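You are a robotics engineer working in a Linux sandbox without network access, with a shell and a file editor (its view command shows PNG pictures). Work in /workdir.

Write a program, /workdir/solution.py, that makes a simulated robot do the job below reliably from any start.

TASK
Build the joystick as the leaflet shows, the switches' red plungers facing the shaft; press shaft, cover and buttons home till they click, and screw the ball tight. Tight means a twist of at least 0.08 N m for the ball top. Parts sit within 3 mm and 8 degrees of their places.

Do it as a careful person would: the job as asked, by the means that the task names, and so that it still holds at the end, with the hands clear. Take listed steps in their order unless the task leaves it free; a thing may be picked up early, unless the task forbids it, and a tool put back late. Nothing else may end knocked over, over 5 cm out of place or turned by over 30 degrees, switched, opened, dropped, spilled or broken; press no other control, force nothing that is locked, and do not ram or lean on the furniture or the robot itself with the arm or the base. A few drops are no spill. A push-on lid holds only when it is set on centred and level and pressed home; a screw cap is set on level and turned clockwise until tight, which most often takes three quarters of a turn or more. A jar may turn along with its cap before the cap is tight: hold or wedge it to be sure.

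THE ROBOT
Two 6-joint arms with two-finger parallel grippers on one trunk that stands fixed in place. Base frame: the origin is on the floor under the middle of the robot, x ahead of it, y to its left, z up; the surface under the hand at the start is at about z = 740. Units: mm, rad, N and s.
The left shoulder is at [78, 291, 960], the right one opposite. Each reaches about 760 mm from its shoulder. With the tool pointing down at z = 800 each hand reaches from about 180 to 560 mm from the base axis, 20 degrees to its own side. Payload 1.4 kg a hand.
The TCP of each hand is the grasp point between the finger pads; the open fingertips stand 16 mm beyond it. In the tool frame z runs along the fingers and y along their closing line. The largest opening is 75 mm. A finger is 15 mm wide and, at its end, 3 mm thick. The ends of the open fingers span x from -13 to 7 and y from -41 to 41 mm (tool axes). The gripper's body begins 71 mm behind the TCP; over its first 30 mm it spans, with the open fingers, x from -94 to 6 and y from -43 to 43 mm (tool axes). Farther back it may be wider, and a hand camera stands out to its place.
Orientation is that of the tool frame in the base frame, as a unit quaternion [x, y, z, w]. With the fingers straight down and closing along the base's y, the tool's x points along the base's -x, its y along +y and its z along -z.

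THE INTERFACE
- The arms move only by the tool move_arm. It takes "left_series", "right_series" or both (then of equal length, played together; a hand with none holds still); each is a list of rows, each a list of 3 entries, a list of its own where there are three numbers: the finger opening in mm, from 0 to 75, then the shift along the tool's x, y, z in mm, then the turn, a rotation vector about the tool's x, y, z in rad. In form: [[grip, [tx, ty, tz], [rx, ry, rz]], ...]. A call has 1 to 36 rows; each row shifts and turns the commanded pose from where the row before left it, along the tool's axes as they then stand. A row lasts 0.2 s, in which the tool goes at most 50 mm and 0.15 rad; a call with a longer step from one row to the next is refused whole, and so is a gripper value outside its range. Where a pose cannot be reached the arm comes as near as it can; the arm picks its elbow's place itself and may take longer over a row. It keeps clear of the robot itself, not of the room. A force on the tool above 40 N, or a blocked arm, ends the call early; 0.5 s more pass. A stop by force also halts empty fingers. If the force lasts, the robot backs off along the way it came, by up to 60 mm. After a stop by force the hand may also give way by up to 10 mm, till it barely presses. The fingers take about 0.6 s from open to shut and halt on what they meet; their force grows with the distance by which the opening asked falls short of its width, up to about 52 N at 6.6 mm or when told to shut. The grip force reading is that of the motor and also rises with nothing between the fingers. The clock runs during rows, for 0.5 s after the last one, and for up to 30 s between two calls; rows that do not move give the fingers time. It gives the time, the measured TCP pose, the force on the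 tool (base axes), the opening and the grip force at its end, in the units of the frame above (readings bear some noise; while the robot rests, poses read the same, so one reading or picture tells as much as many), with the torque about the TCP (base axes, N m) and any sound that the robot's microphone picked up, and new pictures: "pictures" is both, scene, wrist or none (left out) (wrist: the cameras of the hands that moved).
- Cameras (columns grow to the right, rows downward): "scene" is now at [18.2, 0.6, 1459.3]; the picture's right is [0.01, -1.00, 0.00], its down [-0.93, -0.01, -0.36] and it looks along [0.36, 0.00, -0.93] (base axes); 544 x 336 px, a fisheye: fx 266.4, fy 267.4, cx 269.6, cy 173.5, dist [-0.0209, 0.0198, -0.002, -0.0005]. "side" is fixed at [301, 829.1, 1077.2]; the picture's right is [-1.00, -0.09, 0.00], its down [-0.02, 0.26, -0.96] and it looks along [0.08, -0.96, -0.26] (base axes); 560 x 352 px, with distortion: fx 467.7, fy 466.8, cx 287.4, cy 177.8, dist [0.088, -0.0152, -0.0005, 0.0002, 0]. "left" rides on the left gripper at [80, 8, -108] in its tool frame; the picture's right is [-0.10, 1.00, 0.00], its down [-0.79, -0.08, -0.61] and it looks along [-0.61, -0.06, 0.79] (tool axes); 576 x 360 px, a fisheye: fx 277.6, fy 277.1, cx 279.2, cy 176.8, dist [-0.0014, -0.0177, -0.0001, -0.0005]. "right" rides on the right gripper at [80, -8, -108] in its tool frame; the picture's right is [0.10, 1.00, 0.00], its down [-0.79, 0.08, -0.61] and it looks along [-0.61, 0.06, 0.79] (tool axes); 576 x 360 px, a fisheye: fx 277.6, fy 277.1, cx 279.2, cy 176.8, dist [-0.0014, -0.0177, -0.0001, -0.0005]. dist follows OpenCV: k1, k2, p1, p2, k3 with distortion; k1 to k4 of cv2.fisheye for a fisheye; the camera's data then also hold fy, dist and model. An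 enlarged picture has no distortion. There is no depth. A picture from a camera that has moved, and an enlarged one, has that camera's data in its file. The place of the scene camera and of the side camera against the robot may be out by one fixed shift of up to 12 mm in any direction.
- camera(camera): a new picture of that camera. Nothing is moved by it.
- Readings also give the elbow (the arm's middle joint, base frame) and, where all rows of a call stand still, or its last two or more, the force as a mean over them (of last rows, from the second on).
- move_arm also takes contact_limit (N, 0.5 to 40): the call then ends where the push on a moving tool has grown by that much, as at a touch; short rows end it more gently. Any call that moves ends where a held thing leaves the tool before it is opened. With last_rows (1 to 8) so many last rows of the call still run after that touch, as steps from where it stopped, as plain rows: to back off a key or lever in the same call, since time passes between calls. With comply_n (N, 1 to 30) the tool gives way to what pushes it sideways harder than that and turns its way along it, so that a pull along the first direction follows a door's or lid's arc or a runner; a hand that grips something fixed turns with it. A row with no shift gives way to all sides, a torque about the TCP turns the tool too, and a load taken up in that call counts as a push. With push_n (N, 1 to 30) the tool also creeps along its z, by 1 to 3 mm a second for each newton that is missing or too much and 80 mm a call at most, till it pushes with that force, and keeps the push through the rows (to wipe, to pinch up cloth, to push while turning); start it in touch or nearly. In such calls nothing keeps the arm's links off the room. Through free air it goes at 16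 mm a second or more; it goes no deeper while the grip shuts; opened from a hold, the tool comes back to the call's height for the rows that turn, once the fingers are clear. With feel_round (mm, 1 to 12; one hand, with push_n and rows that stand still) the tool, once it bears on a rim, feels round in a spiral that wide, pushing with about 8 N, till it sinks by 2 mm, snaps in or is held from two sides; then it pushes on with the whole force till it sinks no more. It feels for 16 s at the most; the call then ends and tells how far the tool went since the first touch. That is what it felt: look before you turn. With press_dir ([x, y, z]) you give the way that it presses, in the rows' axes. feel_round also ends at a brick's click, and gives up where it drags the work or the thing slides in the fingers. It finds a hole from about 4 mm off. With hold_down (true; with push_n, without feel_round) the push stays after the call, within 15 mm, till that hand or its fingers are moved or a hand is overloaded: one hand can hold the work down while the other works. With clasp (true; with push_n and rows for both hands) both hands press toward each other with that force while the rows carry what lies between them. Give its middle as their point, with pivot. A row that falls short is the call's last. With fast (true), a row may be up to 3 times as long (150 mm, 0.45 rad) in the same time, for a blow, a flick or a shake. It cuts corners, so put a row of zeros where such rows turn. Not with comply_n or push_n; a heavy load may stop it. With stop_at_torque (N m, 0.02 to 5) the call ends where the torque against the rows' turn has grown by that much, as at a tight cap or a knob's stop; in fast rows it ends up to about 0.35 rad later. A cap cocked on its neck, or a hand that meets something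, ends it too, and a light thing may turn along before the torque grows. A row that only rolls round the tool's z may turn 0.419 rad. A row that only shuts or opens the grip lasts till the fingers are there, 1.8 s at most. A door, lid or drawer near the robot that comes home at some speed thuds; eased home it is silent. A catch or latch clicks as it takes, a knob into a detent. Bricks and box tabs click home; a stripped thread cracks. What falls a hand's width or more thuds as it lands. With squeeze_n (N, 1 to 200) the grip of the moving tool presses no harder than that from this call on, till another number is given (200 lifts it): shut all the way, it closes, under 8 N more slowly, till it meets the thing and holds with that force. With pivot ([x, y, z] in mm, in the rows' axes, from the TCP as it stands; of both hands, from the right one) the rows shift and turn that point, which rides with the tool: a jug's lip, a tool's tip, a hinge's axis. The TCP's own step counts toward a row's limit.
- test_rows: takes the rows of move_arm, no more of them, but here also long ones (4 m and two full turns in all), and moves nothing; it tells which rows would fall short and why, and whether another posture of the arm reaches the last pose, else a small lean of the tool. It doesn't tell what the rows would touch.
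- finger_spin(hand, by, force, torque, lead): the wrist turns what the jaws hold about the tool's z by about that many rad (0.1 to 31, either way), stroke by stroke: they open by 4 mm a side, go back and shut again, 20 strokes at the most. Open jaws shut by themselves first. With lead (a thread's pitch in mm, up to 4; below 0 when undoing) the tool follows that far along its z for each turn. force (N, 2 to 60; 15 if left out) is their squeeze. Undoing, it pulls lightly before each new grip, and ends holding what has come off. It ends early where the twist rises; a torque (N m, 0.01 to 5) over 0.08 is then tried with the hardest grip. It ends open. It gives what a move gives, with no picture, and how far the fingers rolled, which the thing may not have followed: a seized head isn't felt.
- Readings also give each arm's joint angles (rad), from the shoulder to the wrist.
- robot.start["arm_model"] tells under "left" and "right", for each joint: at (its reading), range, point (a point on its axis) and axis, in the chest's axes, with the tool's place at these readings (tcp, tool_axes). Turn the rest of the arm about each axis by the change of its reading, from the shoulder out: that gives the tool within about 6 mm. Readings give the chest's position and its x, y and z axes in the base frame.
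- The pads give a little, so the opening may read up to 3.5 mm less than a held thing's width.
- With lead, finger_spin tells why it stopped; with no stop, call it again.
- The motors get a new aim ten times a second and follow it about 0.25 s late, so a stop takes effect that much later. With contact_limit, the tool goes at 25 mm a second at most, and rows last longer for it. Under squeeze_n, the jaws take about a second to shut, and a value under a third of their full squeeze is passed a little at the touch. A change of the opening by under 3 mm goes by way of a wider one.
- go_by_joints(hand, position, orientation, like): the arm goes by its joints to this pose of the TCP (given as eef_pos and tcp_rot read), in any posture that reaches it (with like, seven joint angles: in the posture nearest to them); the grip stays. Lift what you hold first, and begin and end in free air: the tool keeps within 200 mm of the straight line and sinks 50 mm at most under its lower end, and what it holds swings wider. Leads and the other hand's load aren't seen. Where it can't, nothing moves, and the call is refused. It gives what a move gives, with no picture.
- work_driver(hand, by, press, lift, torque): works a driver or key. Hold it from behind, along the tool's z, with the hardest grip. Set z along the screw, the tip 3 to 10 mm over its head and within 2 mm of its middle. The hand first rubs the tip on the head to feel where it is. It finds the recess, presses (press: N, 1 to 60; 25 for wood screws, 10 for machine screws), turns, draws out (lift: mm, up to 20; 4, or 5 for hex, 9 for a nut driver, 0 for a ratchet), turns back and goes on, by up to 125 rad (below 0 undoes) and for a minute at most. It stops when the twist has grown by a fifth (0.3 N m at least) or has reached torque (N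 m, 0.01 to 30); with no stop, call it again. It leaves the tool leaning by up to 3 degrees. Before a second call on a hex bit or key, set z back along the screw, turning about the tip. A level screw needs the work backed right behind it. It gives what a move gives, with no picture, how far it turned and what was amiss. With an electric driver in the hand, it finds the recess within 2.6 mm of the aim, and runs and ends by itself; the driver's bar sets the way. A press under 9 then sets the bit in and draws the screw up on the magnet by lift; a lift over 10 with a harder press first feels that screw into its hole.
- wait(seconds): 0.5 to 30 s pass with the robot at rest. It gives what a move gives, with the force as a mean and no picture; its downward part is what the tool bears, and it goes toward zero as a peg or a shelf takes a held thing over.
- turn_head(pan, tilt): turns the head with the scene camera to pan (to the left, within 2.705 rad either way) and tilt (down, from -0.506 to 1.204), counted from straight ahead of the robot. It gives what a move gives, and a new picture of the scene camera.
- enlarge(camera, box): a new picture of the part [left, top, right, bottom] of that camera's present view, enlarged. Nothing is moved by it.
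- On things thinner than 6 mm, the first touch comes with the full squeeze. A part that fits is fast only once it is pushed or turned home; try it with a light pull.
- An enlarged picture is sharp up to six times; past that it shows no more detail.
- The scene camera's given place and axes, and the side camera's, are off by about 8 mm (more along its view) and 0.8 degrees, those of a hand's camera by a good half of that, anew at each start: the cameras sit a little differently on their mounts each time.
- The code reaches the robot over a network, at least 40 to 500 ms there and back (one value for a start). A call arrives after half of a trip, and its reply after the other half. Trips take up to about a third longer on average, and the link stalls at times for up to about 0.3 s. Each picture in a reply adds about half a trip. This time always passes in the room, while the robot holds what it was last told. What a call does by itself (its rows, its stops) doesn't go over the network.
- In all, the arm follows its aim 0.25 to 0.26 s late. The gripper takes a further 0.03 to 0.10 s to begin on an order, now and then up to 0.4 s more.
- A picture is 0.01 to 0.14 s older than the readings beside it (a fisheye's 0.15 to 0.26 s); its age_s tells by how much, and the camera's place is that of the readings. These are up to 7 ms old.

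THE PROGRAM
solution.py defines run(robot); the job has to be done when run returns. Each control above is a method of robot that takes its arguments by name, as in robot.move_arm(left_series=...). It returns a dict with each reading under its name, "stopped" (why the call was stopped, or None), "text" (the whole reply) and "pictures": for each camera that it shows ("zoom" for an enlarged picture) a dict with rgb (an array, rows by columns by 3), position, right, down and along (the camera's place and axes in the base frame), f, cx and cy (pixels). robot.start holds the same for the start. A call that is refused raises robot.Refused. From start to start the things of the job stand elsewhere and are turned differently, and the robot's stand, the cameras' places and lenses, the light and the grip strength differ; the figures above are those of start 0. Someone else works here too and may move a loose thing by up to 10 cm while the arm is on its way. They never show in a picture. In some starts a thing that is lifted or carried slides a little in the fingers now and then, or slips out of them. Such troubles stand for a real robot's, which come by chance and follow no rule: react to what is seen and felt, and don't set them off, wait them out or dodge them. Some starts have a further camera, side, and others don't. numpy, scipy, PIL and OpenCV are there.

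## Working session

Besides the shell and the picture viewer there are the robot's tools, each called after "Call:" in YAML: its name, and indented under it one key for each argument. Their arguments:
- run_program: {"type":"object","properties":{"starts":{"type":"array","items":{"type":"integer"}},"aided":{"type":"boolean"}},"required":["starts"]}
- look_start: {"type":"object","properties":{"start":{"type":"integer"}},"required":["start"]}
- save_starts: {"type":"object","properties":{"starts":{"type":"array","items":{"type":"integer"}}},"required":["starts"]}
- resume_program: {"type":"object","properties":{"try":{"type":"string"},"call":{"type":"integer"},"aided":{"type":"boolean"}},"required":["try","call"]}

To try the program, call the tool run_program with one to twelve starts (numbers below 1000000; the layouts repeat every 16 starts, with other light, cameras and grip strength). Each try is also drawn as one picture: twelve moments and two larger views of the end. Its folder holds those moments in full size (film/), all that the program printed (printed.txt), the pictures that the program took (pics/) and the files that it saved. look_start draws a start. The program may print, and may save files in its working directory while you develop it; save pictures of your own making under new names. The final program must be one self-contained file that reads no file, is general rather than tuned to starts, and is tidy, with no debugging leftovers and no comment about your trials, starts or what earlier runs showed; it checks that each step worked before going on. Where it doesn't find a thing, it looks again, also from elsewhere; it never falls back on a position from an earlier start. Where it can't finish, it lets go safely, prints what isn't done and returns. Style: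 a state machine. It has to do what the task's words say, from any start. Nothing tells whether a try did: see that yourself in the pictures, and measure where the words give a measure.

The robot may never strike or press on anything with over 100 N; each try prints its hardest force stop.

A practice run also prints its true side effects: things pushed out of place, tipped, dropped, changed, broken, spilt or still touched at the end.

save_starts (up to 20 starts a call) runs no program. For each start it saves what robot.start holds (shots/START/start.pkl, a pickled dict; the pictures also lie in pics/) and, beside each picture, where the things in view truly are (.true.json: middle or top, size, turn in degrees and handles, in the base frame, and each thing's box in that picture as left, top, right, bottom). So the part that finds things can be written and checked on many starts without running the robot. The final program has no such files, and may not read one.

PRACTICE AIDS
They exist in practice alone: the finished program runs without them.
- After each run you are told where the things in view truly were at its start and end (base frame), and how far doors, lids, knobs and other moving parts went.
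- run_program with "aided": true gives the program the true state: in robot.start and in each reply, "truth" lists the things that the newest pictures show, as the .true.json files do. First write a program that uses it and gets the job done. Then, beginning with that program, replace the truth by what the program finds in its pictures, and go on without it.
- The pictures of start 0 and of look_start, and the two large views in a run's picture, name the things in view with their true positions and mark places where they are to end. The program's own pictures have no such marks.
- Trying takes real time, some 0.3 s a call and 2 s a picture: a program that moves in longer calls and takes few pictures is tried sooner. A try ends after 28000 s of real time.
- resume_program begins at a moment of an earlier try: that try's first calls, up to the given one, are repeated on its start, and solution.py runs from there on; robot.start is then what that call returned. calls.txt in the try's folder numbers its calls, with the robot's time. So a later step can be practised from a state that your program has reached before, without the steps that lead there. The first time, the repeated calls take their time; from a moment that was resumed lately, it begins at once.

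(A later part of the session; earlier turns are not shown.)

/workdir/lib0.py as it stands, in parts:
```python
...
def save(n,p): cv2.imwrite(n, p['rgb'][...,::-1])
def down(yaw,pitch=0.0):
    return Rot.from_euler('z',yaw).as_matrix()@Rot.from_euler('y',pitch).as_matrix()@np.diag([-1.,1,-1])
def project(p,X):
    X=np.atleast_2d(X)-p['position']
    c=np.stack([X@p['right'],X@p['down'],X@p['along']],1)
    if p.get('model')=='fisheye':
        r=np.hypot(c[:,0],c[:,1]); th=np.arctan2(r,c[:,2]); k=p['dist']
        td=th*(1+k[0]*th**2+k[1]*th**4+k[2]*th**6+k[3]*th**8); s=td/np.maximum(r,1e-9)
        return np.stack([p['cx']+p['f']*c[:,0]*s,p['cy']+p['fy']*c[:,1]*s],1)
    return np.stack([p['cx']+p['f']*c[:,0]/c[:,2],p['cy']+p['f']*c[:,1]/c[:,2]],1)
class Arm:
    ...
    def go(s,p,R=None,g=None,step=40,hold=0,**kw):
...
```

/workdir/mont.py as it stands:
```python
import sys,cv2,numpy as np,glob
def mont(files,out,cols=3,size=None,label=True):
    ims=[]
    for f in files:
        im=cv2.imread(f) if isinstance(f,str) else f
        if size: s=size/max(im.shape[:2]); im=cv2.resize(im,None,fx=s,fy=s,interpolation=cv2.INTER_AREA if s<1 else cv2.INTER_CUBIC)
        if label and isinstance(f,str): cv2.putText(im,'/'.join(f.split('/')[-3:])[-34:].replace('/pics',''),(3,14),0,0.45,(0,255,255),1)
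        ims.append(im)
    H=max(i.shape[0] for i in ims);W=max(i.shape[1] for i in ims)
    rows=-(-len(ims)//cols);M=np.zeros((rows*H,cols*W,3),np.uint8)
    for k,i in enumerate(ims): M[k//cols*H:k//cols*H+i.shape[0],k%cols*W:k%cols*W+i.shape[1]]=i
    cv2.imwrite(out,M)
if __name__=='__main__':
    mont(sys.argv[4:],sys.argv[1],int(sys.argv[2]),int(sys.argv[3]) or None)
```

```bash
cd /workdir; cat > kin.py <<'E'
import numpy as np
from scipy.spatial.transform import Rotation as Rot
np.set_printoptions(precision=2,suppress=True,linewidth=170)
IDX=[0,1,3,4,5,6]
Q0=np.array([0,0,np.pi/2,np.pi/2,np.pi/2,0])
def fk(h,q):
    s=1 if h=='left' else -1
    PT=np.array([[60,300*s,919],[80,300*s,960],[80,300*s,1224],[325,300*s,1284],[364.5,300*s,1210],[325,300*s,1174.7]],float)
    AX=np.array([[0,0,-s],[0,1,0],[0,1,0],[0,1,0],[s,0,0],[0,0,s]],float)
    R=np.eye(3);t=np.zeros(3);P=[];A=[]
    for i in range(6):
        P.append(R@PT[i]+t);A.append(R@AX[i])
        Q=Rot.from_rotvec(AX[i]*(q[i]-Q0[i])).as_matrix()
        t=R@(PT[i]-Q@PT[i])+t;R=R@Q
    p=R@np.array([281,300*s,1043.7])+t;P=np.array(P);A=np.array(A)
    J=np.vstack([np.cross(A,p-P).T,A.T])
    return p,R@np.diag([-1.,1,-1]),J
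def ik(h,p,R,q):
    q=np.array(q,float)
    for i in range(30):
        a,B,J=fk(h,q)
        e=np.r_[p-a,Rot.from_matrix(R@B.T).as_rotvec()]
        d=np.linalg.solve(J,e); q+=d*min(1,0.3/max(1e-9,abs(d).max()))
        if abs(d).max()<1e-7:break
    return q
E
cat > an1.py <<'E'
from kin import *
import pickle
m,log=pickle.load(open('runs/004_start0/log.pkl','rb'))
h='right'
for i,(p,R,r) in enumerate(log):
    q=np.array(r[h+'_joint angles'])[IDX]
    pm=np.array(r[h+'_eef_pos']);Rm=Rot.from_quat(r[h+'_tcp_rot']).as_matrix()
    a,B,J=fk(h,q)
    qc=ik(h,p,R,q)
    tau=J.T@np.r_[np.array(r[h+'_wrist_force'])/1000,r[h+'_torque']]
    if i<36 or 66<=i<98 and i%2 or i>=98 and i%3==0: print(i,p,'e',pm-p,'dq',np.round((qc-q)*1000).astype(int),'tau',tau, 'fk',np.round(a-pm,1) if i<3 else '')
E
python3 an1.py
```

```text
0 [360. -60. 860.] e [-2.1 -3.4  3.2] dq [  2  15 -12  -4  -5  -8] tau [-0.34  0.49  1.54  1.21  0.17 -0.05] fk [0.3 0.3 0.1]
1 [360. -60. 860.] e [-2.  -3.3  3.2] dq [  2  15 -12  -4  -5  -8] tau [-0.4   0.47  1.44  1.14  0.18  0.  ] fk [0.2 0.2 0.1]
2 [361.5 -60.  860. ] e [-2.1 -2.8  2.6] dq [  2  15 -15  -1  -5  -7] tau [-0.1   0.48  1.62  1.32  0.05  0.03] fk [ 0.2 -0.3 -0.1]
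3 [363. -60. 860.] e [-1.6 -2.1  2.4] dq [  0  15 -13   0  -5  -7] tau [ 0.3   0.95  2.09  1.48 -0.11  0.04] fk 
4 [364.5 -60.  860. ] e [-1.1 -1.2  1.3] dq [  0  13 -12   3  -5  -5] tau [-0.19  0.31  1.12  0.9   0.07  0.01] fk 
5 [366. -60. 860.] e [-1.5 -0.7  1.7] dq [ -2  13 -15   7  -5  -8] tau [ 0.17  0.34  1.19  0.96 -0.07  0.1 ] fk 
6 [367.5 -60.  860. ] e [-0.9  0.1  2. ] dq [ -4  13 -13   9  -5  -9] tau [ 0.11  0.54  1.4   1.05 -0.04  0.01] fk 
7 [369. -60. 860.] e [-0.9  0.4  2. ] dq [ -4  13 -13   8  -5  -7] tau [ 0.26  0.18  0.55  0.44 -0.11  0.07] fk 
8 [370.5 -60.  860. ] e [-0.8  0.6  2.1] dq [ -4  12 -12   9  -5  -7] tau [ 0.18  0.77  1.17  0.67 -0.05  0.01] fk 
9 [372. -60. 860.] e [-0.9  0.1  2.4] dq [ -3  16 -13   8  -5  -6] tau [0.02 0.64 1.74 1.33 0.06 0.02] fk 
10 [370.5 -60.  860. ] e [0.4 0.4 2.4] dq [-2 11 -5  5 -5 -4] tau [0.05 0.16 0.93 0.85 0.02 0.03] fk 
11 [369. -60. 860.] e [1.7 0.8 2.5] dq [ 0  6  1  1 -5 -2] tau [-0.22 -0.25 -0.35 -0.17  0.14 -0.03] fk 
12 [367.5 -60.  860. ] e [2.3 0.1 2. ] dq [ 2  1  6 -2 -5  0] tau [ 0.23 -0.7  -1.27 -0.83 -0.06  0.01] fk 
13 [366. -60. 860.] e [ 1.1 -0.9 -0.1] dq [ 0 -4  6 -3 -5  0] tau [-0.08 -0.35 -0.77 -0.49  0.06 -0.03] fk 
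14 [364.5 -60.  860. ] e [ 0.7 -2.1 -1.6] dq [ 3 -7  5 -5 -5  3] tau [-0.17 -0.44 -1.23 -0.92  0.12 -0.03] fk 
15 [363. -60. 860.] e [ 1.4 -2.4 -2.6] dq [  5 -12   8  -7  -5   5] tau [-0.2  -0.49 -1.25 -0.92  0.11 -0.03] fk 
16 [361.5 -60.  860. ] e [ 1.4 -3.1 -3.5] dq [  5 -15   7  -6  -5   6] tau [ 0.04 -0.47 -1.51 -1.16  0.05 -0.  ] fk 
17 [360. -60. 860.] e [ 1.7 -2.6 -3.5] dq [  6 -16  10  -7  -5   6] tau [-0.22 -0.21 -1.39 -1.24  0.11 -0.02] fk 
18 [358.5 -60.  860. ] e [ 1.  -2.5 -4.4] dq [  4 -17   7  -6  -5   4] tau [-0.21  0.14 -0.57 -0.63  0.14 -0.07] fk 
19 [357. -60. 860.] e [ 1.3 -2.2 -3.8] dq [  3 -17   8  -6  -5   3] tau [-0.55 -0.59 -1.74 -1.32  0.27 -0.07] fk 
20 [355.5 -60.  860. ] e [ 1.2 -2.  -3.8] dq [  4 -18  11  -7  -5   4] tau [-0.03 -0.39 -1.54 -1.27  0.06 -0.01] fk 
21 [354. -60. 860.] e [ 1.9 -2.7 -3.7] dq [  6 -17  12  -8  -5   4] tau [-0.18 -0.39 -1.39 -1.08  0.15 -0.06] fk 
22 [352.5 -60.  860. ] e [ 1.  -2.4 -4.2] dq [  4 -17   8  -6  -5   3] tau [-0.31  0.08 -0.28 -0.33  0.22 -0.11] fk 
23 [351. -60. 860.] e [ 1.2 -1.9 -3.8] dq [  5 -17   9  -7  -5   3] tau [-0.3  -0.53 -1.67 -1.27  0.18 -0.04] fk 
24 [349.5 -60.  860. ] e [ 1.8 -2.9 -3.4] dq [  8 -15   9  -7  -5   6] tau [-0.47 -0.46 -1.52 -1.18  0.23 -0.07] fk 
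25 [348. -60. 860.] e [ 2.2 -2.6 -4.2] dq [  6 -17  12  -6  -5   6] tau [-0.54 -0.35 -1.49 -1.21  0.26 -0.07] fk 
26 [349.5 -60.  860. ] e [ 0.8 -2.8 -4.1] dq [  4 -13   4  -5  -5   4] tau [-0.17 -0.51 -1.31 -0.94  0.1  -0.  ] fk 
27 [351. -60. 860.] e [-0.3 -2.9 -4.2] dq [ 3 -8 -3  0 -5  1] tau [-0.04 -0.01 -0.65 -0.61  0.03  0.02] fk 
28 [352.5 -60.  860. ] e [-1.8 -2.9 -3.9] dq [  1  -4 -11   3  -5  -1] tau [ 0.26  0.16  0.26  0.16 -0.08  0.01] fk 
29 [354. -60. 860.] e [-1.5 -2.2 -3.1] dq [  1  -1 -11   4  -5  -3] tau [ 0.24  0.76  1.1   0.59 -0.04 -0.  ] fk 
30 [355.5 -60.  860. ] e [-1.  -1.4 -1. ] dq [  0   3 -10   5  -5  -5] tau [ 0.05  0.6   1.02  0.58 -0.    0.03] fk 
31 [357. -60. 860.] e [-0.6 -0.1  0.3] dq [ -3   8 -10   7  -5  -6] tau [-0.09  0.47  1.55  1.2   0.09 -0.01] fk 
32 [358.5 -60.  860. ] e [-0.8  0.3  1.2] dq [ -3  13 -12   8  -5  -6] tau [ 0.22  0.26  1.39  1.18 -0.04  0.02] fk 
33 [360. -60. 860.] e [-1.   0.3  1.4] dq [ -3  12 -12  10  -5  -8] tau [ 0.02  0.55  1.74  1.33 -0.01  0.03] fk 
34 [360.  -58.5 860. ] e [-0.3 -0.3  1.5] dq [ -2  12 -12   9  -5  -5] tau [ 0.24  0.53  1.35  0.98 -0.1   0.07] fk 
35 [360. -57. 860.] e [-0.3 -1.1  2.4] dq [  1  16 -15   8  -5  -2] tau [-0.14  0.24  1.66  1.45  0.05 -0.05] fk 
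67 [360. -60. 863.] e [ 1.5 -2.6  0.7] dq [ 4  9 -9  8 -5  6] tau [-0.11  0.77  1.55  1.02  0.1  -0.07] fk 
69 [360. -60. 866.] e [ 1.1 -2.4 -0.6] dq [  4   6 -10   7  -5   6] tau [ 0.06  0.95  1.54  0.87  0.02 -0.04] fk 
71 [360. -60. 869.] e [ 0.4 -2.6 -2. ] dq [  4   3 -12   9  -5   4] tau [-0.43  0.57  1.28  0.9   0.25 -0.12] fk 
73 [360. -60. 872.] e [ 0.  -2.4 -2.8] dq [  2   0 -10   9  -5   2] tau [-0.13  0.93  1.35  0.71  0.09 -0.05] fk 
75 [360. -60. 869.] e [ 0.3 -2.3  0.1] dq [ 4  3 -3 -2 -5  2] tau [-0.04  0.14  0.27  0.18  0.06 -0.03] fk 
77 [360. -60. 866.] e [ 1.4 -1.3  2.6] dq [ 2  6  2 -5 -3  2] tau [-0.11 -0.2  -0.25 -0.06  0.11 -0.07] fk 
79 [360. -60. 863.] e [ 2.2 -0.4  5.1] dq [ 2  9 10 -8 -3  2] tau [-0.29 -0.5  -0.49 -0.11  0.19 -0.09] fk 
81 [360. -60. 860.] e [ 2.2 -0.2  5.5] dq [ 2 10  7 -6 -3  2] tau [-0.02 -0.56 -0.39  0.03  0.03 -0.02] fk 
83 [360. -60. 857.] e [ 2.4 -0.3  5.4] dq [ 2 12  6 -5 -3  2] tau [-0.02 -0.22 -0.23 -0.06  0.06 -0.05] fk 
85 [360. -60. 854.] e [ 2.5 -0.2  5.8] dq [ 2 12  6 -6 -3  1] tau [ 0.03 -0.55 -0.3   0.09  0.02  0.  ] fk 
87 [360. -60. 851.] e [2.7 0.3 5.8] dq [ 2 12  7 -5 -3  1] tau [-0.12 -0.16 -0.14 -0.03  0.09 -0.02] fk 
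89 [360. -60. 848.] e [2.3 0.3 6.1] dq [ 2 13  7 -5 -3  1] tau [-0.11 -0.45 -0.24  0.07  0.08 -0.07] fk 
91 [360. -60. 851.] e [2.1 0.2 3.4] dq [ 0 10  0  2 -3  1] tau [ 0.03  0.24  0.3   0.1   0.02 -0.04] fk 
93 [360. -60. 854.] e [ 1.4 -0.6  0.5] dq [ 2  6 -6  8 -3  1] tau [-0.07  0.28  0.69  0.46  0.07 -0.05] fk 
95 [360. -60. 857.] e [-0.5 -1.8 -1.8] dq [  0   3 -12   9  -3   1] tau [-0.13  0.27  0.97  0.76  0.09 -0.07] fk 
97 [360. -60. 860.] e [-0.2 -1.5 -2.5] dq [ 0 -1 -9  8 -3  1] tau [-0.18  0.65  1.03  0.57  0.1  -0.05] fk 
99 [360. -60. 860.] e [-1.1 -1.6 -1.6] dq [ 5  1 -8  3 10  7] tau [-0.23  0.72  1.2   0.72  0.06 -0.06] fk 
102 [360. -60. 860.] e [-0.5 -1.3 -0.4] dq [ 4  3 -8  4  8  7] tau [-0.17  0.33  0.96  0.72  0.01 -0.08] fk 
105 [360. -60. 860.] e [ 0.  -1.2 -0.6] dq [ 1  3 -5  4 -7 -4] tau [-0.22  0.28  0.95  0.73  0.11 -0.01] fk 
108 [360. -60. 860.] e [-0.7  0.2 -0.4] dq [ -6   0  -2   1 -12  -9] tau [ 0.36  0.14  0.23  0.11 -0.12  0.1 ] fk 
111 [360. -60. 860.] e [-0.3 -0.2 -0.5] dq [ -4  -2   2  -2 -11  -6] tau [ 0.27 -0.32 -0.71 -0.46 -0.07  0.08] fk 
114 [360. -60. 860.] e [-0.8  0.4 -0.3] dq [ -5  -4   4  -5 -10 -10] tau [-0.06  0.01 -0.17 -0.18  0.07  0.04] fk 
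117 [360. -60. 860.] e [-0.1 -0.2 -1. ] dq [ 1 -3  0 -1  2  5] tau [-0.05 -0.43 -1.54 -1.24 -0.02 -0.02] fk 
120 [360. -60. 860.] e [-0.3 -0.1 -1.2] dq [ 5 -1 -3  2 13  7] tau [-0.08  0.28  0.38  0.2   0.02 -0.06] fk 
123 [360. -60. 860.] e [-0.7 -0.8  1.5] dq [  4  19 -24  19   5   1] tau [-0.11  0.71  1.69  1.2  -0.02 -0.04] fk 
126 [360. -60. 860.] e [-0.2 -0.1  2.5] dq [  1  15 -13   8   4   0] tau [-0.17  0.25  0.36  0.18  0.13 -0.09] fk 
129 [360. -60. 860.] e [ 0.2 -0.3 -1.1] dq [ 1 -5  3 -1  2  0] tau [-0.22 -0.71 -1.45 -0.99  0.08 -0.08] fk 
132 [360. -60. 860.] e [-0.8 -0.7 -4.1] dq [  2 -15   7  -6   4   1] tau [-0.04 -0.73 -1.77 -1.28 -0.01  0.01] fk 
135 [360. -60. 860.] e [-0.5 -0.3 -4.1] dq [  1 -16  10  -8   3   0] tau [-0.64 -0.38 -1.46 -1.19  0.27 -0.11] fk 
138 [360. -60. 860.] e [-0.3 -0.7 -3.6] dq [  3 -17  10  -9   5   0] tau [-0.2  -0.7  -1.59 -1.08  0.03  0.02] fk 
141 [360. -60. 860.] e [-0.8 -1.5 -2.5] dq [  3   2 -13  11   3   0] tau [ 0.28  0.69  0.83  0.37 -0.11  0.06] fk 
144 [360. -60. 860.] e [-0.2 -1.1  1.7] dq [  2  12 -11   7   0   1] tau [-0.14  0.65  1.53  1.04  0.11 -0.08] fk 
147 [360. -60. 860.] e [ 0.8 -0.8  2. ] dq [ 2  8 -5  2  0  5] tau [ 0.09  0.01  0.87  0.86  0.   -0.03] fk 
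150 [360. -60. 860.] e [ 0.4 -0.2  1.9] dq [ 1  8 -4  2  0 13] tau [-0.21  0.04  0.36  0.35  0.17 -0.11] fk 
153 [360. -60. 860.] e [0.1 0.2 1.9] dq [ 0  8 -4  2  0 -5] tau [ 0.04  0.2   0.6   0.51  0.01 -0.02] fk 
156 [360. -60. 860.] e [-0.4 -0.3  2. ] dq [ 1  8 -5  1 -2 -6] tau [-0.29 -0.23 -0.36 -0.2   0.07  0.04] fk 
159 [360. -60. 860.] e [ 0.  -0.7  1.9] dq [ 2  9 -6  3 -2 -7] tau [-0.66  0.07  0.28  0.24  0.23 -0.06] fk 
162 [360. -60. 860.] e [ 0.  -0.7  1.6] dq [  2   9  -6   3  -2 -13] tau [-0.08 -0.68 -0.72 -0.24  0.04  0.03] fk 
165 [360. -60. 860.] e [ 0.3 -1.2  1.5] dq [ 1  9 -6  3 -2  7] tau [-0.47 -0.03  0.18  0.2   0.25 -0.09] fk 
168 [360. -60. 860.] e [-0.4 -0.6  1.7] dq [ 0  9 -6  1 -2  4] tau [ 0.11 -0.23 -0.84 -0.65 -0.05 -0.02] fk 
```

```bash
cd /workdir; (cat lib0.py; sed 1,3d kin.py) > lib1.py; cat >> lib1.py <<'E'
LO=np.array([-2.58,-1.53,0.035,-1.535,0.035,-2.059]);HI=np.array([3.01,2.05,3.05,1.535,3.1,2.059])
def reach(h,p,R):
    s=1 if h=='left' else -1
    az=np.arctan2(p[1]-300*s,p[0]-60)
    q=ik(h,np.array(p,float),R,[-s*az,0.6,1.3,1.2,1.57,0])
    q[5]=(q[5]+np.pi)%(2*np.pi)-np.pi
    a,B,J=fk(h,q)
    return np.linalg.norm(a-p)<0.1 and (q>LO+0.02).all() and (q<HI-0.02).all() and q[2]>0.4
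def zoom(robot,h,r,P,w,name,store):
    R=Rot.from_quat(r[h+'_tcp_rot']).as_matrix();s=1 if h=='left' else -1
    pic=dict(robot.start['pictures'][h]);pic['position']=np.array(r[h+'_eef_pos'])+R@[80,8*s,-108]
    pic['right']=R@[-0.1*s,0.995,0];pic['down']=R@[-0.786,-0.079*s,-0.612];pic['along']=R@[-0.609,-0.061*s,0.791]
    u,v=project(pic,P)[0]
    u=int(np.clip(u,w,575-w));v=int(np.clip(v,w,359-w))
    z=robot.enlarge(camera=h,box=[u-w,v-w,u+w,v+w])['pictures']['zoom'];save(name+'.png',z)
    store[name]=(z,{k:v for k,v in r.items() if k not in('pictures',)})
E
cat lib1.py > solution.py; cat >> solution.py <<'E'
def run(robot):
    S={}
    A={h:Arm(robot,h) for h in('left','right')}
    def view(h,name,P,yaw,back,z,ws,pitch=0.0,subs=()):
        P=np.array(P,float);R=down(yaw,-pitch);a=A[h];s=1 if h=='left' else -1
        cam=P+[-back*np.cos(yaw),-back*np.sin(yaw),0];cam[2]=z
        p=cam-R@[80,8*s,-108]
        if not reach(h,p,R): print('unreachable',name,p);return
        up=max(870,p[2])
        a.go([a.p[0],a.p[1],max(a.p[2],up)]) if a.p[2]<up-5 else None
        a.go([p[0],p[1],up],R); r=a.go(p,R,hold=2)
        for i,w in enumerate(ws): zoom(robot,h,r,P,w,f'{name}_{i}',S)
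    A['left'].go([250,330,950],down(0))
    B=[356,22,755]
    def bl(x,y): c,s=np.cos(np.radians(-113)),np.sin(np.radians(-113)); return [356+c*x-s*y,22+s*x+c*y,760]
    view('right','baseA',B,0.6,45,930,[130,65])
    view('right','baseB',bl(0,18),0.6,90,915,[130,60])
    view('right','baseC',bl(0,18),2.0,100,915,[130,60])
    view('right','baseD',bl(0,18),-0.8,100,915,[130,60])
    view('right','baseE',bl(0,18),0.6,150,880,[110,55],pitch=0.35)
    view('right','swA',[225,-131,745],0.3,35,885,[48])
    view('right','swB',[225,-131,745],1.5,90,880,[48])
    view('right','swC',[225,-131,745],-0.6,100,880,[48])
    view('right','holdA',[411,-100,780],0.0,110,960,[110,48])
    view('right','holdB',[411,-91,790],0.3,190,880,[100,48],pitch=0.5)
    view('right','sleeveA',[334,-97,756],-0.3,90,910,[60])
    view('right','ballA',[296,-184,757],0.3,90,910,[60])
    view('right','ringA',[476,-25,746],1.0,90,900,[48])
    A['right'].go([A['right'].p[0],A['right'].p[1],880]);A['right'].go([250,-330,950],down(0))
    view('left','covA',[430,205,765],-0.3,50,950,[130,60])
    view('left','covB',[430,205,765],-1.2,130,930,[120,60])
    view('left','covC',[430,205,765],0.6,130,930,[120,60])
    view('left','covD',[430,205,765],-0.2,200,880,[110],pitch=0.5)
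    view('left','butA',[248,221,755],-0.3,90,910,[55])
    view('left','butB',[231,74,755],-1.0,170,860,[48],pitch=0.5)
    view('left','ringB',[476,-25,746],-0.6,170,850,[48],pitch=0.5)
    pickle.dump(S,open('S.pkl','wb'))
E
```

```text
(no output)
```

Call:
run_program:
  starts: [0]
  aided: true

```text
start 0: the program ran to its end; ended at 98 s after 91 calls; force stops 0; side effects: none; picture: runs/005_start0/film.png
truly, at the start (base frame, mm): joystick base middle [356.0, 22.0, 756.0], turned -113.0 degrees; micro switch middle [246.0, -57.0, 745.0], turned 68.0 degrees; micro switch middle [225.0, -131.0, 745.0], turned 61.0 degrees; micro switch middle [498.0, 88.0, 745.0], turned 84.0 degrees; micro switch middle [212.0, 12.0, 745.0], turned -93.0 degrees; actuator ring middle [476.0, -25.0, 746.0], turned -29.0 degrees; dust sleeve middle [334.0, -97.0, 756.0], turned -6.0 degrees; steel shaft middle [411.0, -91.0, 791.0], turned -89.0 degrees; joystick cover middle [430.0, 205.0, 764.0], turned 142.0 degrees; fire button middle [231.0, 74.0, 754.0], turned -118.0 degrees; fire button middle [248.0, 221.0, 754.0], turned -172.0 degrees; ball top middle [296.0, -184.0, 757.0], turned 57.0 degrees; parts holder middle [412.0, -118.0, 748.0], turned -89.0 degrees; address label middle [463.0, 385.0, 815.0], turned -90.0 degrees; label feeder middle [507.0, 385.0, 777.0], turned -90.0 degrees; leaflet middle [657.0, 70.0, 873.0], turned -96.0 degrees
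truly, at the end (base frame, mm): joystick base middle [356.0, 22.0, 756.0], turned -113.0 degrees; micro switch middle [246.0, -57.0, 745.0], turned 68.0 degrees; micro switch middle [225.0, -131.0, 745.0], turned 61.0 degrees; micro switch middle [498.0, 88.0, 745.0], turned 84.0 degrees; micro switch middle [212.0, 12.0, 745.0], turned -93.0 degrees; actuator ring middle [476.0, -25.0, 746.0], turned -29.0 degrees; dust sleeve middle [334.0, -97.0, 756.0], turned -6.0 degrees; steel shaft middle [411.0, -91.0, 791.0], turned -89.0 degrees; joystick cover middle [430.0, 205.0, 764.0], turned 142.0 degrees; fire button middle [231.0, 74.0, 754.0], turned -118.0 degrees; fire button middle [248.0, 221.0, 754.0], turned -172.0 degrees; ball top middle [296.0, -184.0, 757.0], turned 57.0 degrees; parts holder middle [412.0, -118.0, 748.0], turned -89.0 degrees; leaflet middle [657.0, 70.0, 873.0], turned -96.0 degrees; address label middle [463.0, 385.0, 815.0], turned -90.0 degrees; label feeder middle [507.0, 385.0, 777.0], turned -90.0 degrees
truly, parts that move: brown mailer right inner wall turns from 90 (shut) to 0 (open) degrees: 0 at the start, 0 to 0 on the way, 0 at the end; brown mailer right wall top turns from 90 (shut) to 0 (open) degrees: 0 at the start, 0 to 0 on the way, 0 at the end
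F [2.6, 0.2, -1.9] T [0.0, -0.06, 0.07] gap 75.1 0.0 stopped None
left t=73.4 to [404.4 248.7 870. ] err [ 0.3 -2.1 -2.6] rot [-0.1  0.7 -0.1] F [7.1, -1.6, 0.1] T [0.07, 0.05, 0.05] gap 75.1 0.2 stopped None
left t=74.8 to [404.4 248.7 822. ] err [ 1.3 -2.6  4.7] rot [-0.4 -0.7 -0.2] F [0.5, 0.3, 1.5] T [-0.02, 0.05, -0.02] gap 75.1 0.1 stopped None
left t=76.1 to [404.4 248.7 870. ] err [-3.7 -0.9 -5.5] rot [ 0.   0.7 -0.1] F [-0.8, -0.1, -2.2] T [-0.03, -0.04, 0.02] gap 75.1 0.0 stopped None
left t=79.2 to [393.3 170.2 870. ] err [ 0.3  1.1 -3.3] rot [-0.1  0.8 -0.6] F [1.9, -0.7, -0.7] T [-0.03, 0.0, -0.08] gap 75.1 0.1 stopped None
left t=80.6 to [393.3 170.2 822. ] err [2.5 0.  6.1] rot [-0.4 -0.5 -0.6] F [0.4, 0.2, 1.7] T [0.0, 0.05, -0.03] gap 75.1 0.1 stopped None
left t=81.9 to [393.3 170.2 870. ] err [-2.9  1.6 -6.9] rot [ 0.1  1.  -0.4] F [0.6, 0.9, -2.9] T [-0.03, -0.1, -0.05] gap 75.1 0.0 stopped None
left t=83.9 to [352.  212.7 870. ] err [ 1.  -0.5 -0.4] rot [0.2 0.4 0.5] F [4.8, -2.1, 0.5] T [0.04, 0.08, 0.09] gap 75.1 0.2 stopped None
left t=85.3 to [352.  212.7 823.6] err [ 1.5 -0.6  4. ] rot [-0.1 -0.7  0.3] F [0.6, -1.0, 2.1] T [0.03, 0.04, 0.05] gap 75.1 0.1 stopped None
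left t=86.4 to [352.  212.7 870. ] err [-2.5  0.3 -5.5] rot [0.3 0.2 0.3] F [-0.2, 0.1, -4.3] T [-0.01, -0.13, 0.02] gap 75.1 0.0 stopped None
left t=87.8 to [236.1 216.3 870. ] err [-0.4  2.  -0.5] rot [ 0.  -0.6  0.1] F [-0.4, 1.3, -0.7] T [0.03, -0.08, -0.06] gap 75.1 0.0 stopped None
left t=89.2 to [236.1 216.3 802. ] err [ 3. -0.  4.] rot [-0.  -0.8  0.1] F [-0.2, -0.1, 2.0] T [0.09, 0.03, -0.03] gap 75.1 0.0 stopped None
left t=90.3 to [236.1 216.3 870. ] err [-1.6  1.8 -4.7] rot [ 0.4  0.4 -0.1] F [0.3, -0.3, -3.1] T [0.01, -0.07, -0.02] gap 75.1 0.0 stopped None
left t=92.3 to [198.3 110.1 870. ] err [0.7 2.3 1.1] rot [0.5 0.9 1.5] F [3.0, -2.9, 1.7] T [0.05, 0.05, 0.01] gap 75.1 0.1 stopped None
left t=93.1 to [198.3 110.1 803.6] err [ 0.6  2.3 67.5] rot [0.5 1.  1.5] F [2.1, -1.0, 0.6] T [0.0, 0.04, 0.07] gap 75.1 0.1 stopped None
left t=94.2 to [198.3 110.1 870. ] err [ 1.3  3.  61.7] rot [0.6 0.9 1.1] F [-0.3, -0.4, -3.5] T [-0.06, -0.05, 0.05] gap 75.1 0.0 stopped None
left t=96.2 to [431.9  -4.5 870. ] err [-1.1  1.6 66.9] rot [-0.1  0.1 -0.4] F [-6.6, 5.3, -3.1] T [-0.06, -0.08, -0.07] gap 75.1 0.0 stopped None
left t=97.6 to [431.9  -4.5 793.6] err [ 3.2 -0.4 72.4] rot [-0.3 -0.2 -0. ] F [0.9, -1.3, 2.6] T [0.01, 0.04, -0.04] gap 75.1 0.1 stopped None
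```

```bash
cd /workdir; grep unreach runs/005_start0/printed.txt; cd runs/005_start0; ls *.png | tr '\n' ' '; python3 ../../mont.py ../../pics/m.png 3 0 base[A-C]_0.png base[A-C]_1.png baseD_1.png baseE_?.png; python3 ../../mont.py ../../pics/m2.png 3 0 sw?_0.png hold?_?.png ring?_0.png
```

```text
ballA_0.png baseA_0.png baseA_1.png baseB_0.png baseB_1.png baseC_0.png baseC_1.png baseD_0.png baseD_1.png baseE_0.png baseE_1.png butA_0.png butB_0.png covA_0.png covA_1.png covB_0.png covB_1.png covC_0.png covC_1.png covD_0.png film.png holdA_0.png holdA_1.png holdB_0.png holdB_1.png ringA_0.png ringB_0.png sleeveA_0.png swA_0.png swB_0.png swC_0.png 
```

View /workdir/pics/m.png

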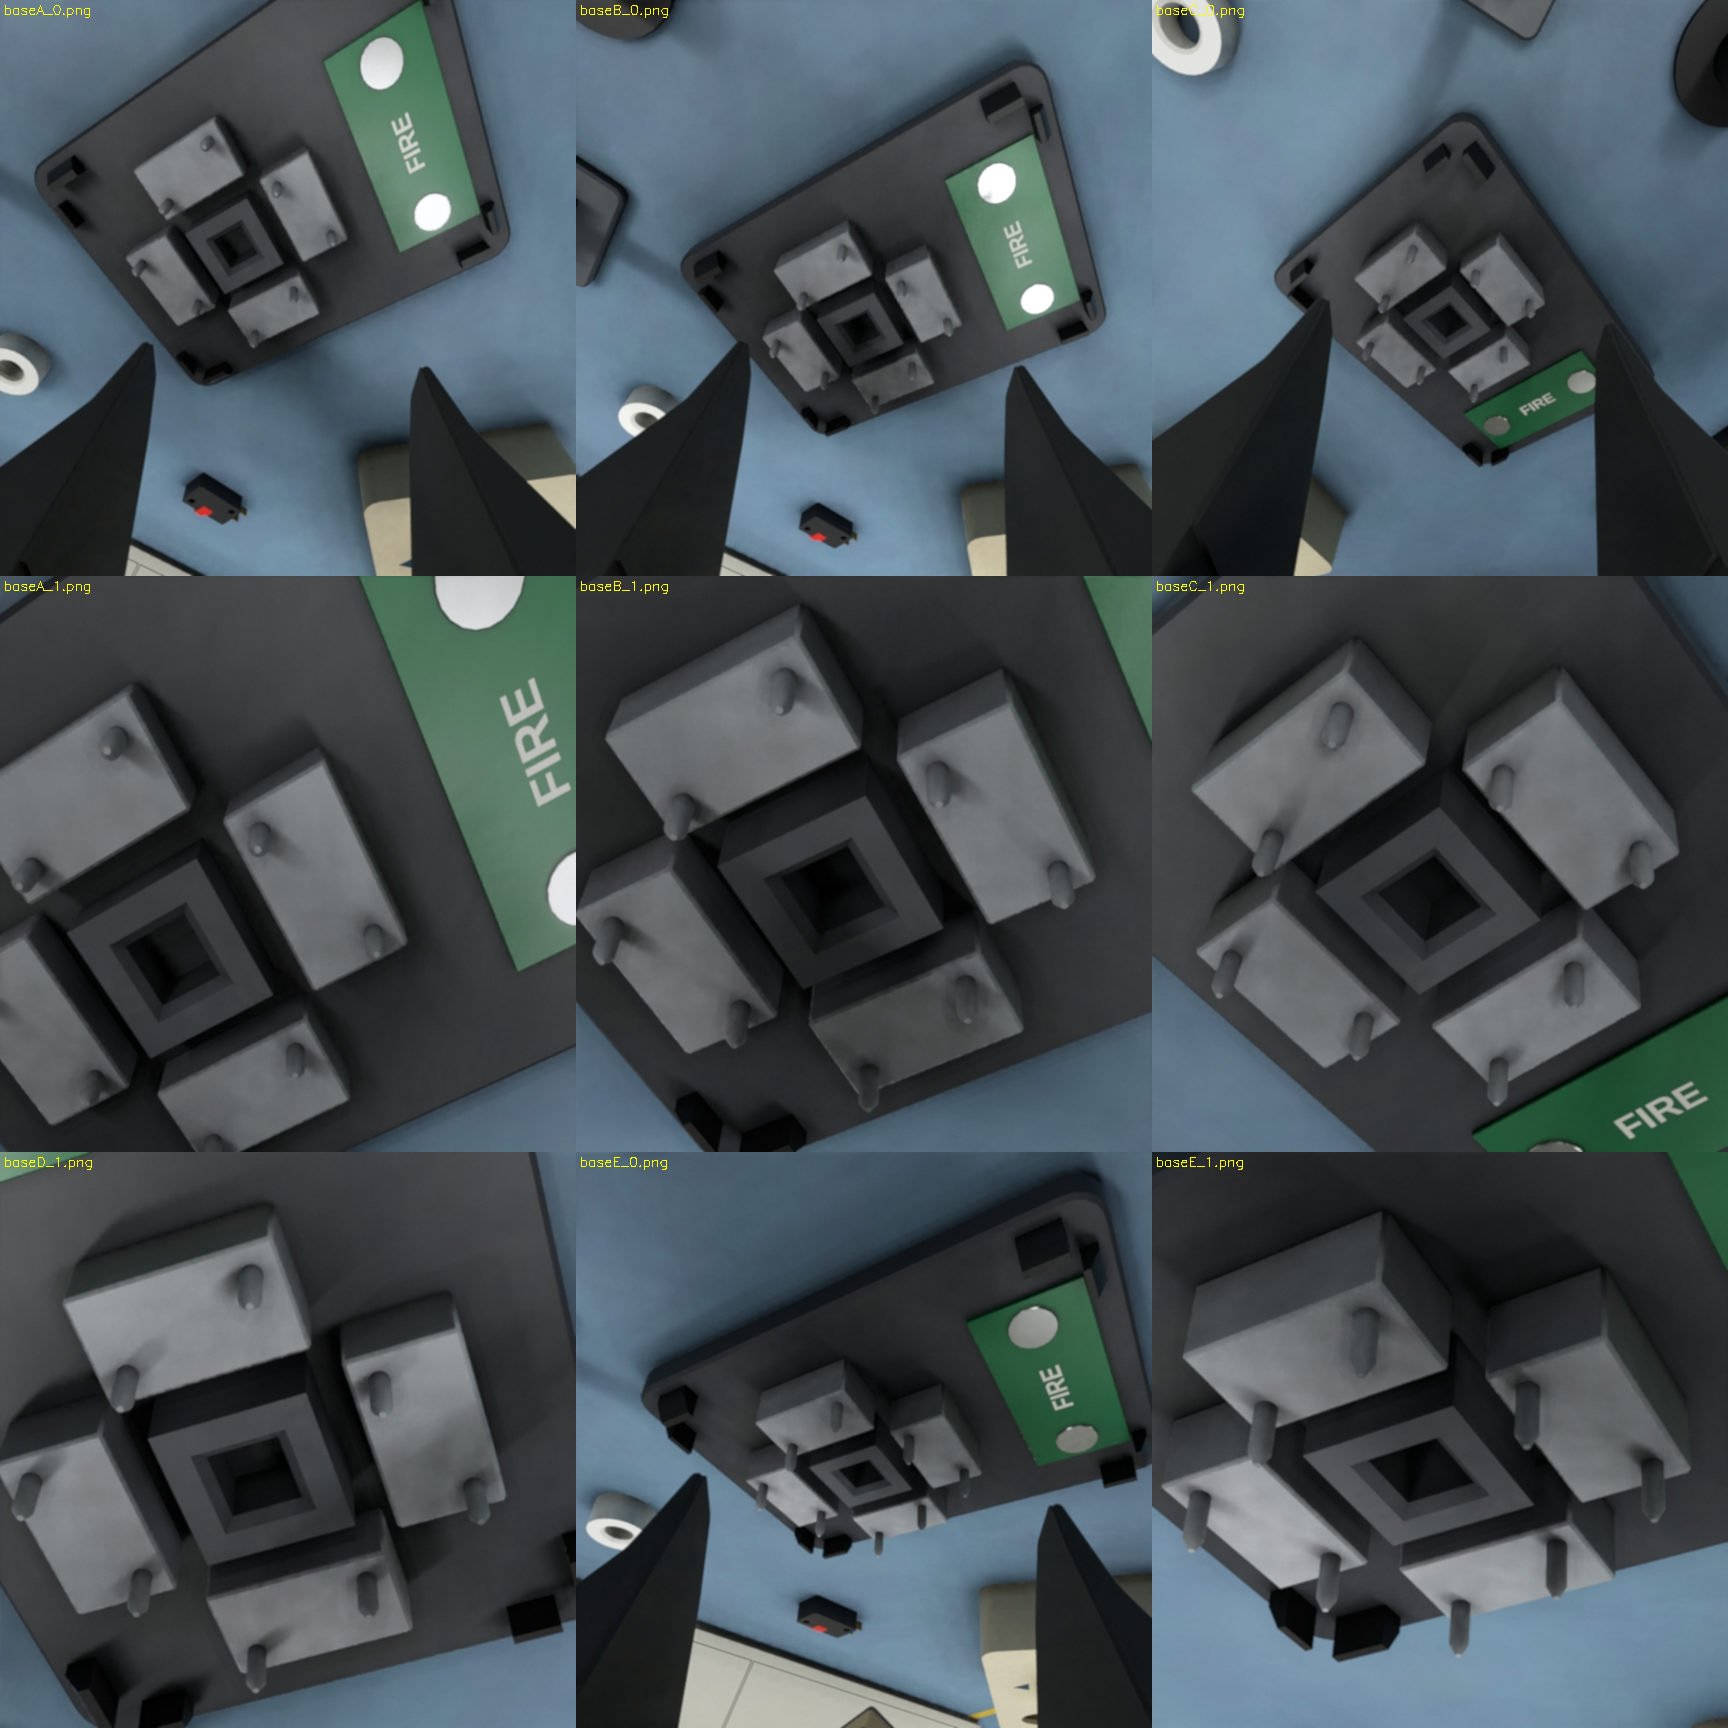

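View /workdir/pics/m2.png

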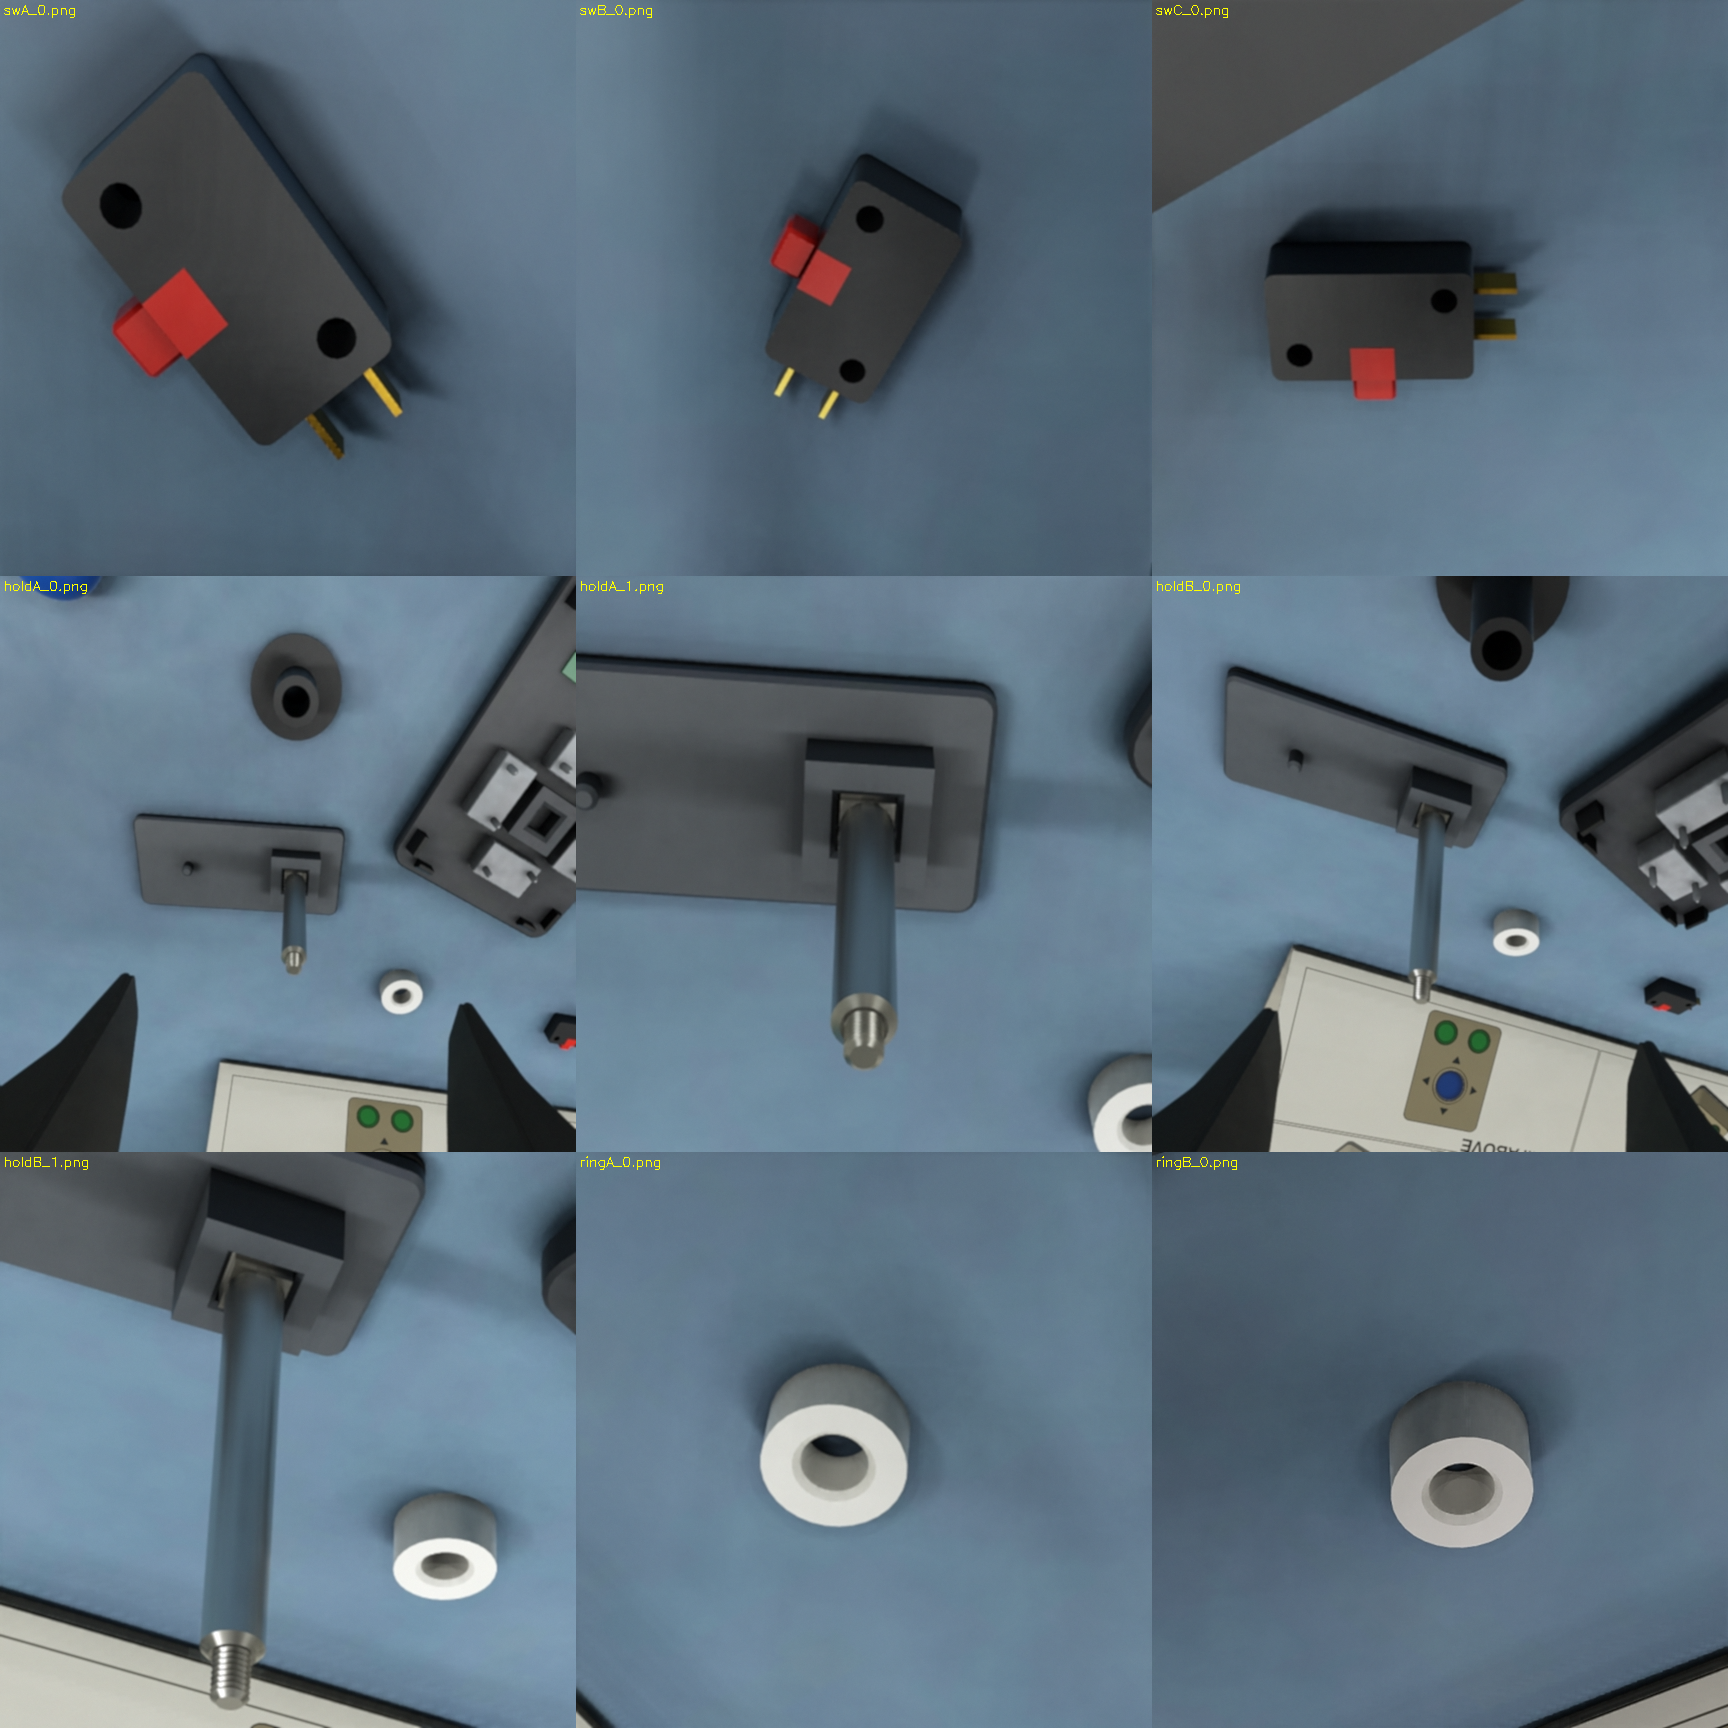

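```bash
cd /workdir/runs/005_start0; python3 ../../mont.py ../../pics/m.png 3 0 cov[A-D]_0.png covB_1.png but?_0.png sleeveA_0.png ballA_0.png; grep -n "butB\|198.3" printed.txt | head -3
```

```text
57:left t=92.3 to [198.3 110.1 870. ] err [0.7 2.3 1.1] rot [0.5 0.9 1.5] F [3.0, -2.9, 1.7] T [0.05, 0.05, 0.01] gap 75.1 0.1 stopped None
58:left t=93.1 to [198.3 110.1 803.6] err [ 0.6  2.3 67.5] rot [0.5 1.  1.5] F [2.1, -1.0, 0.6] T [0.0, 0.04, 0.07] gap 75.1 0.1 stopped None
59:left t=94.2 to [198.3 110.1 870. ] err [ 1.3  3.  61.7] rot [0.6 0.9 1.1] F [-0.3, -0.4, -3.5] T [-0.06, -0.05, 0.05] gap 75.1 0.0 stopped None
```

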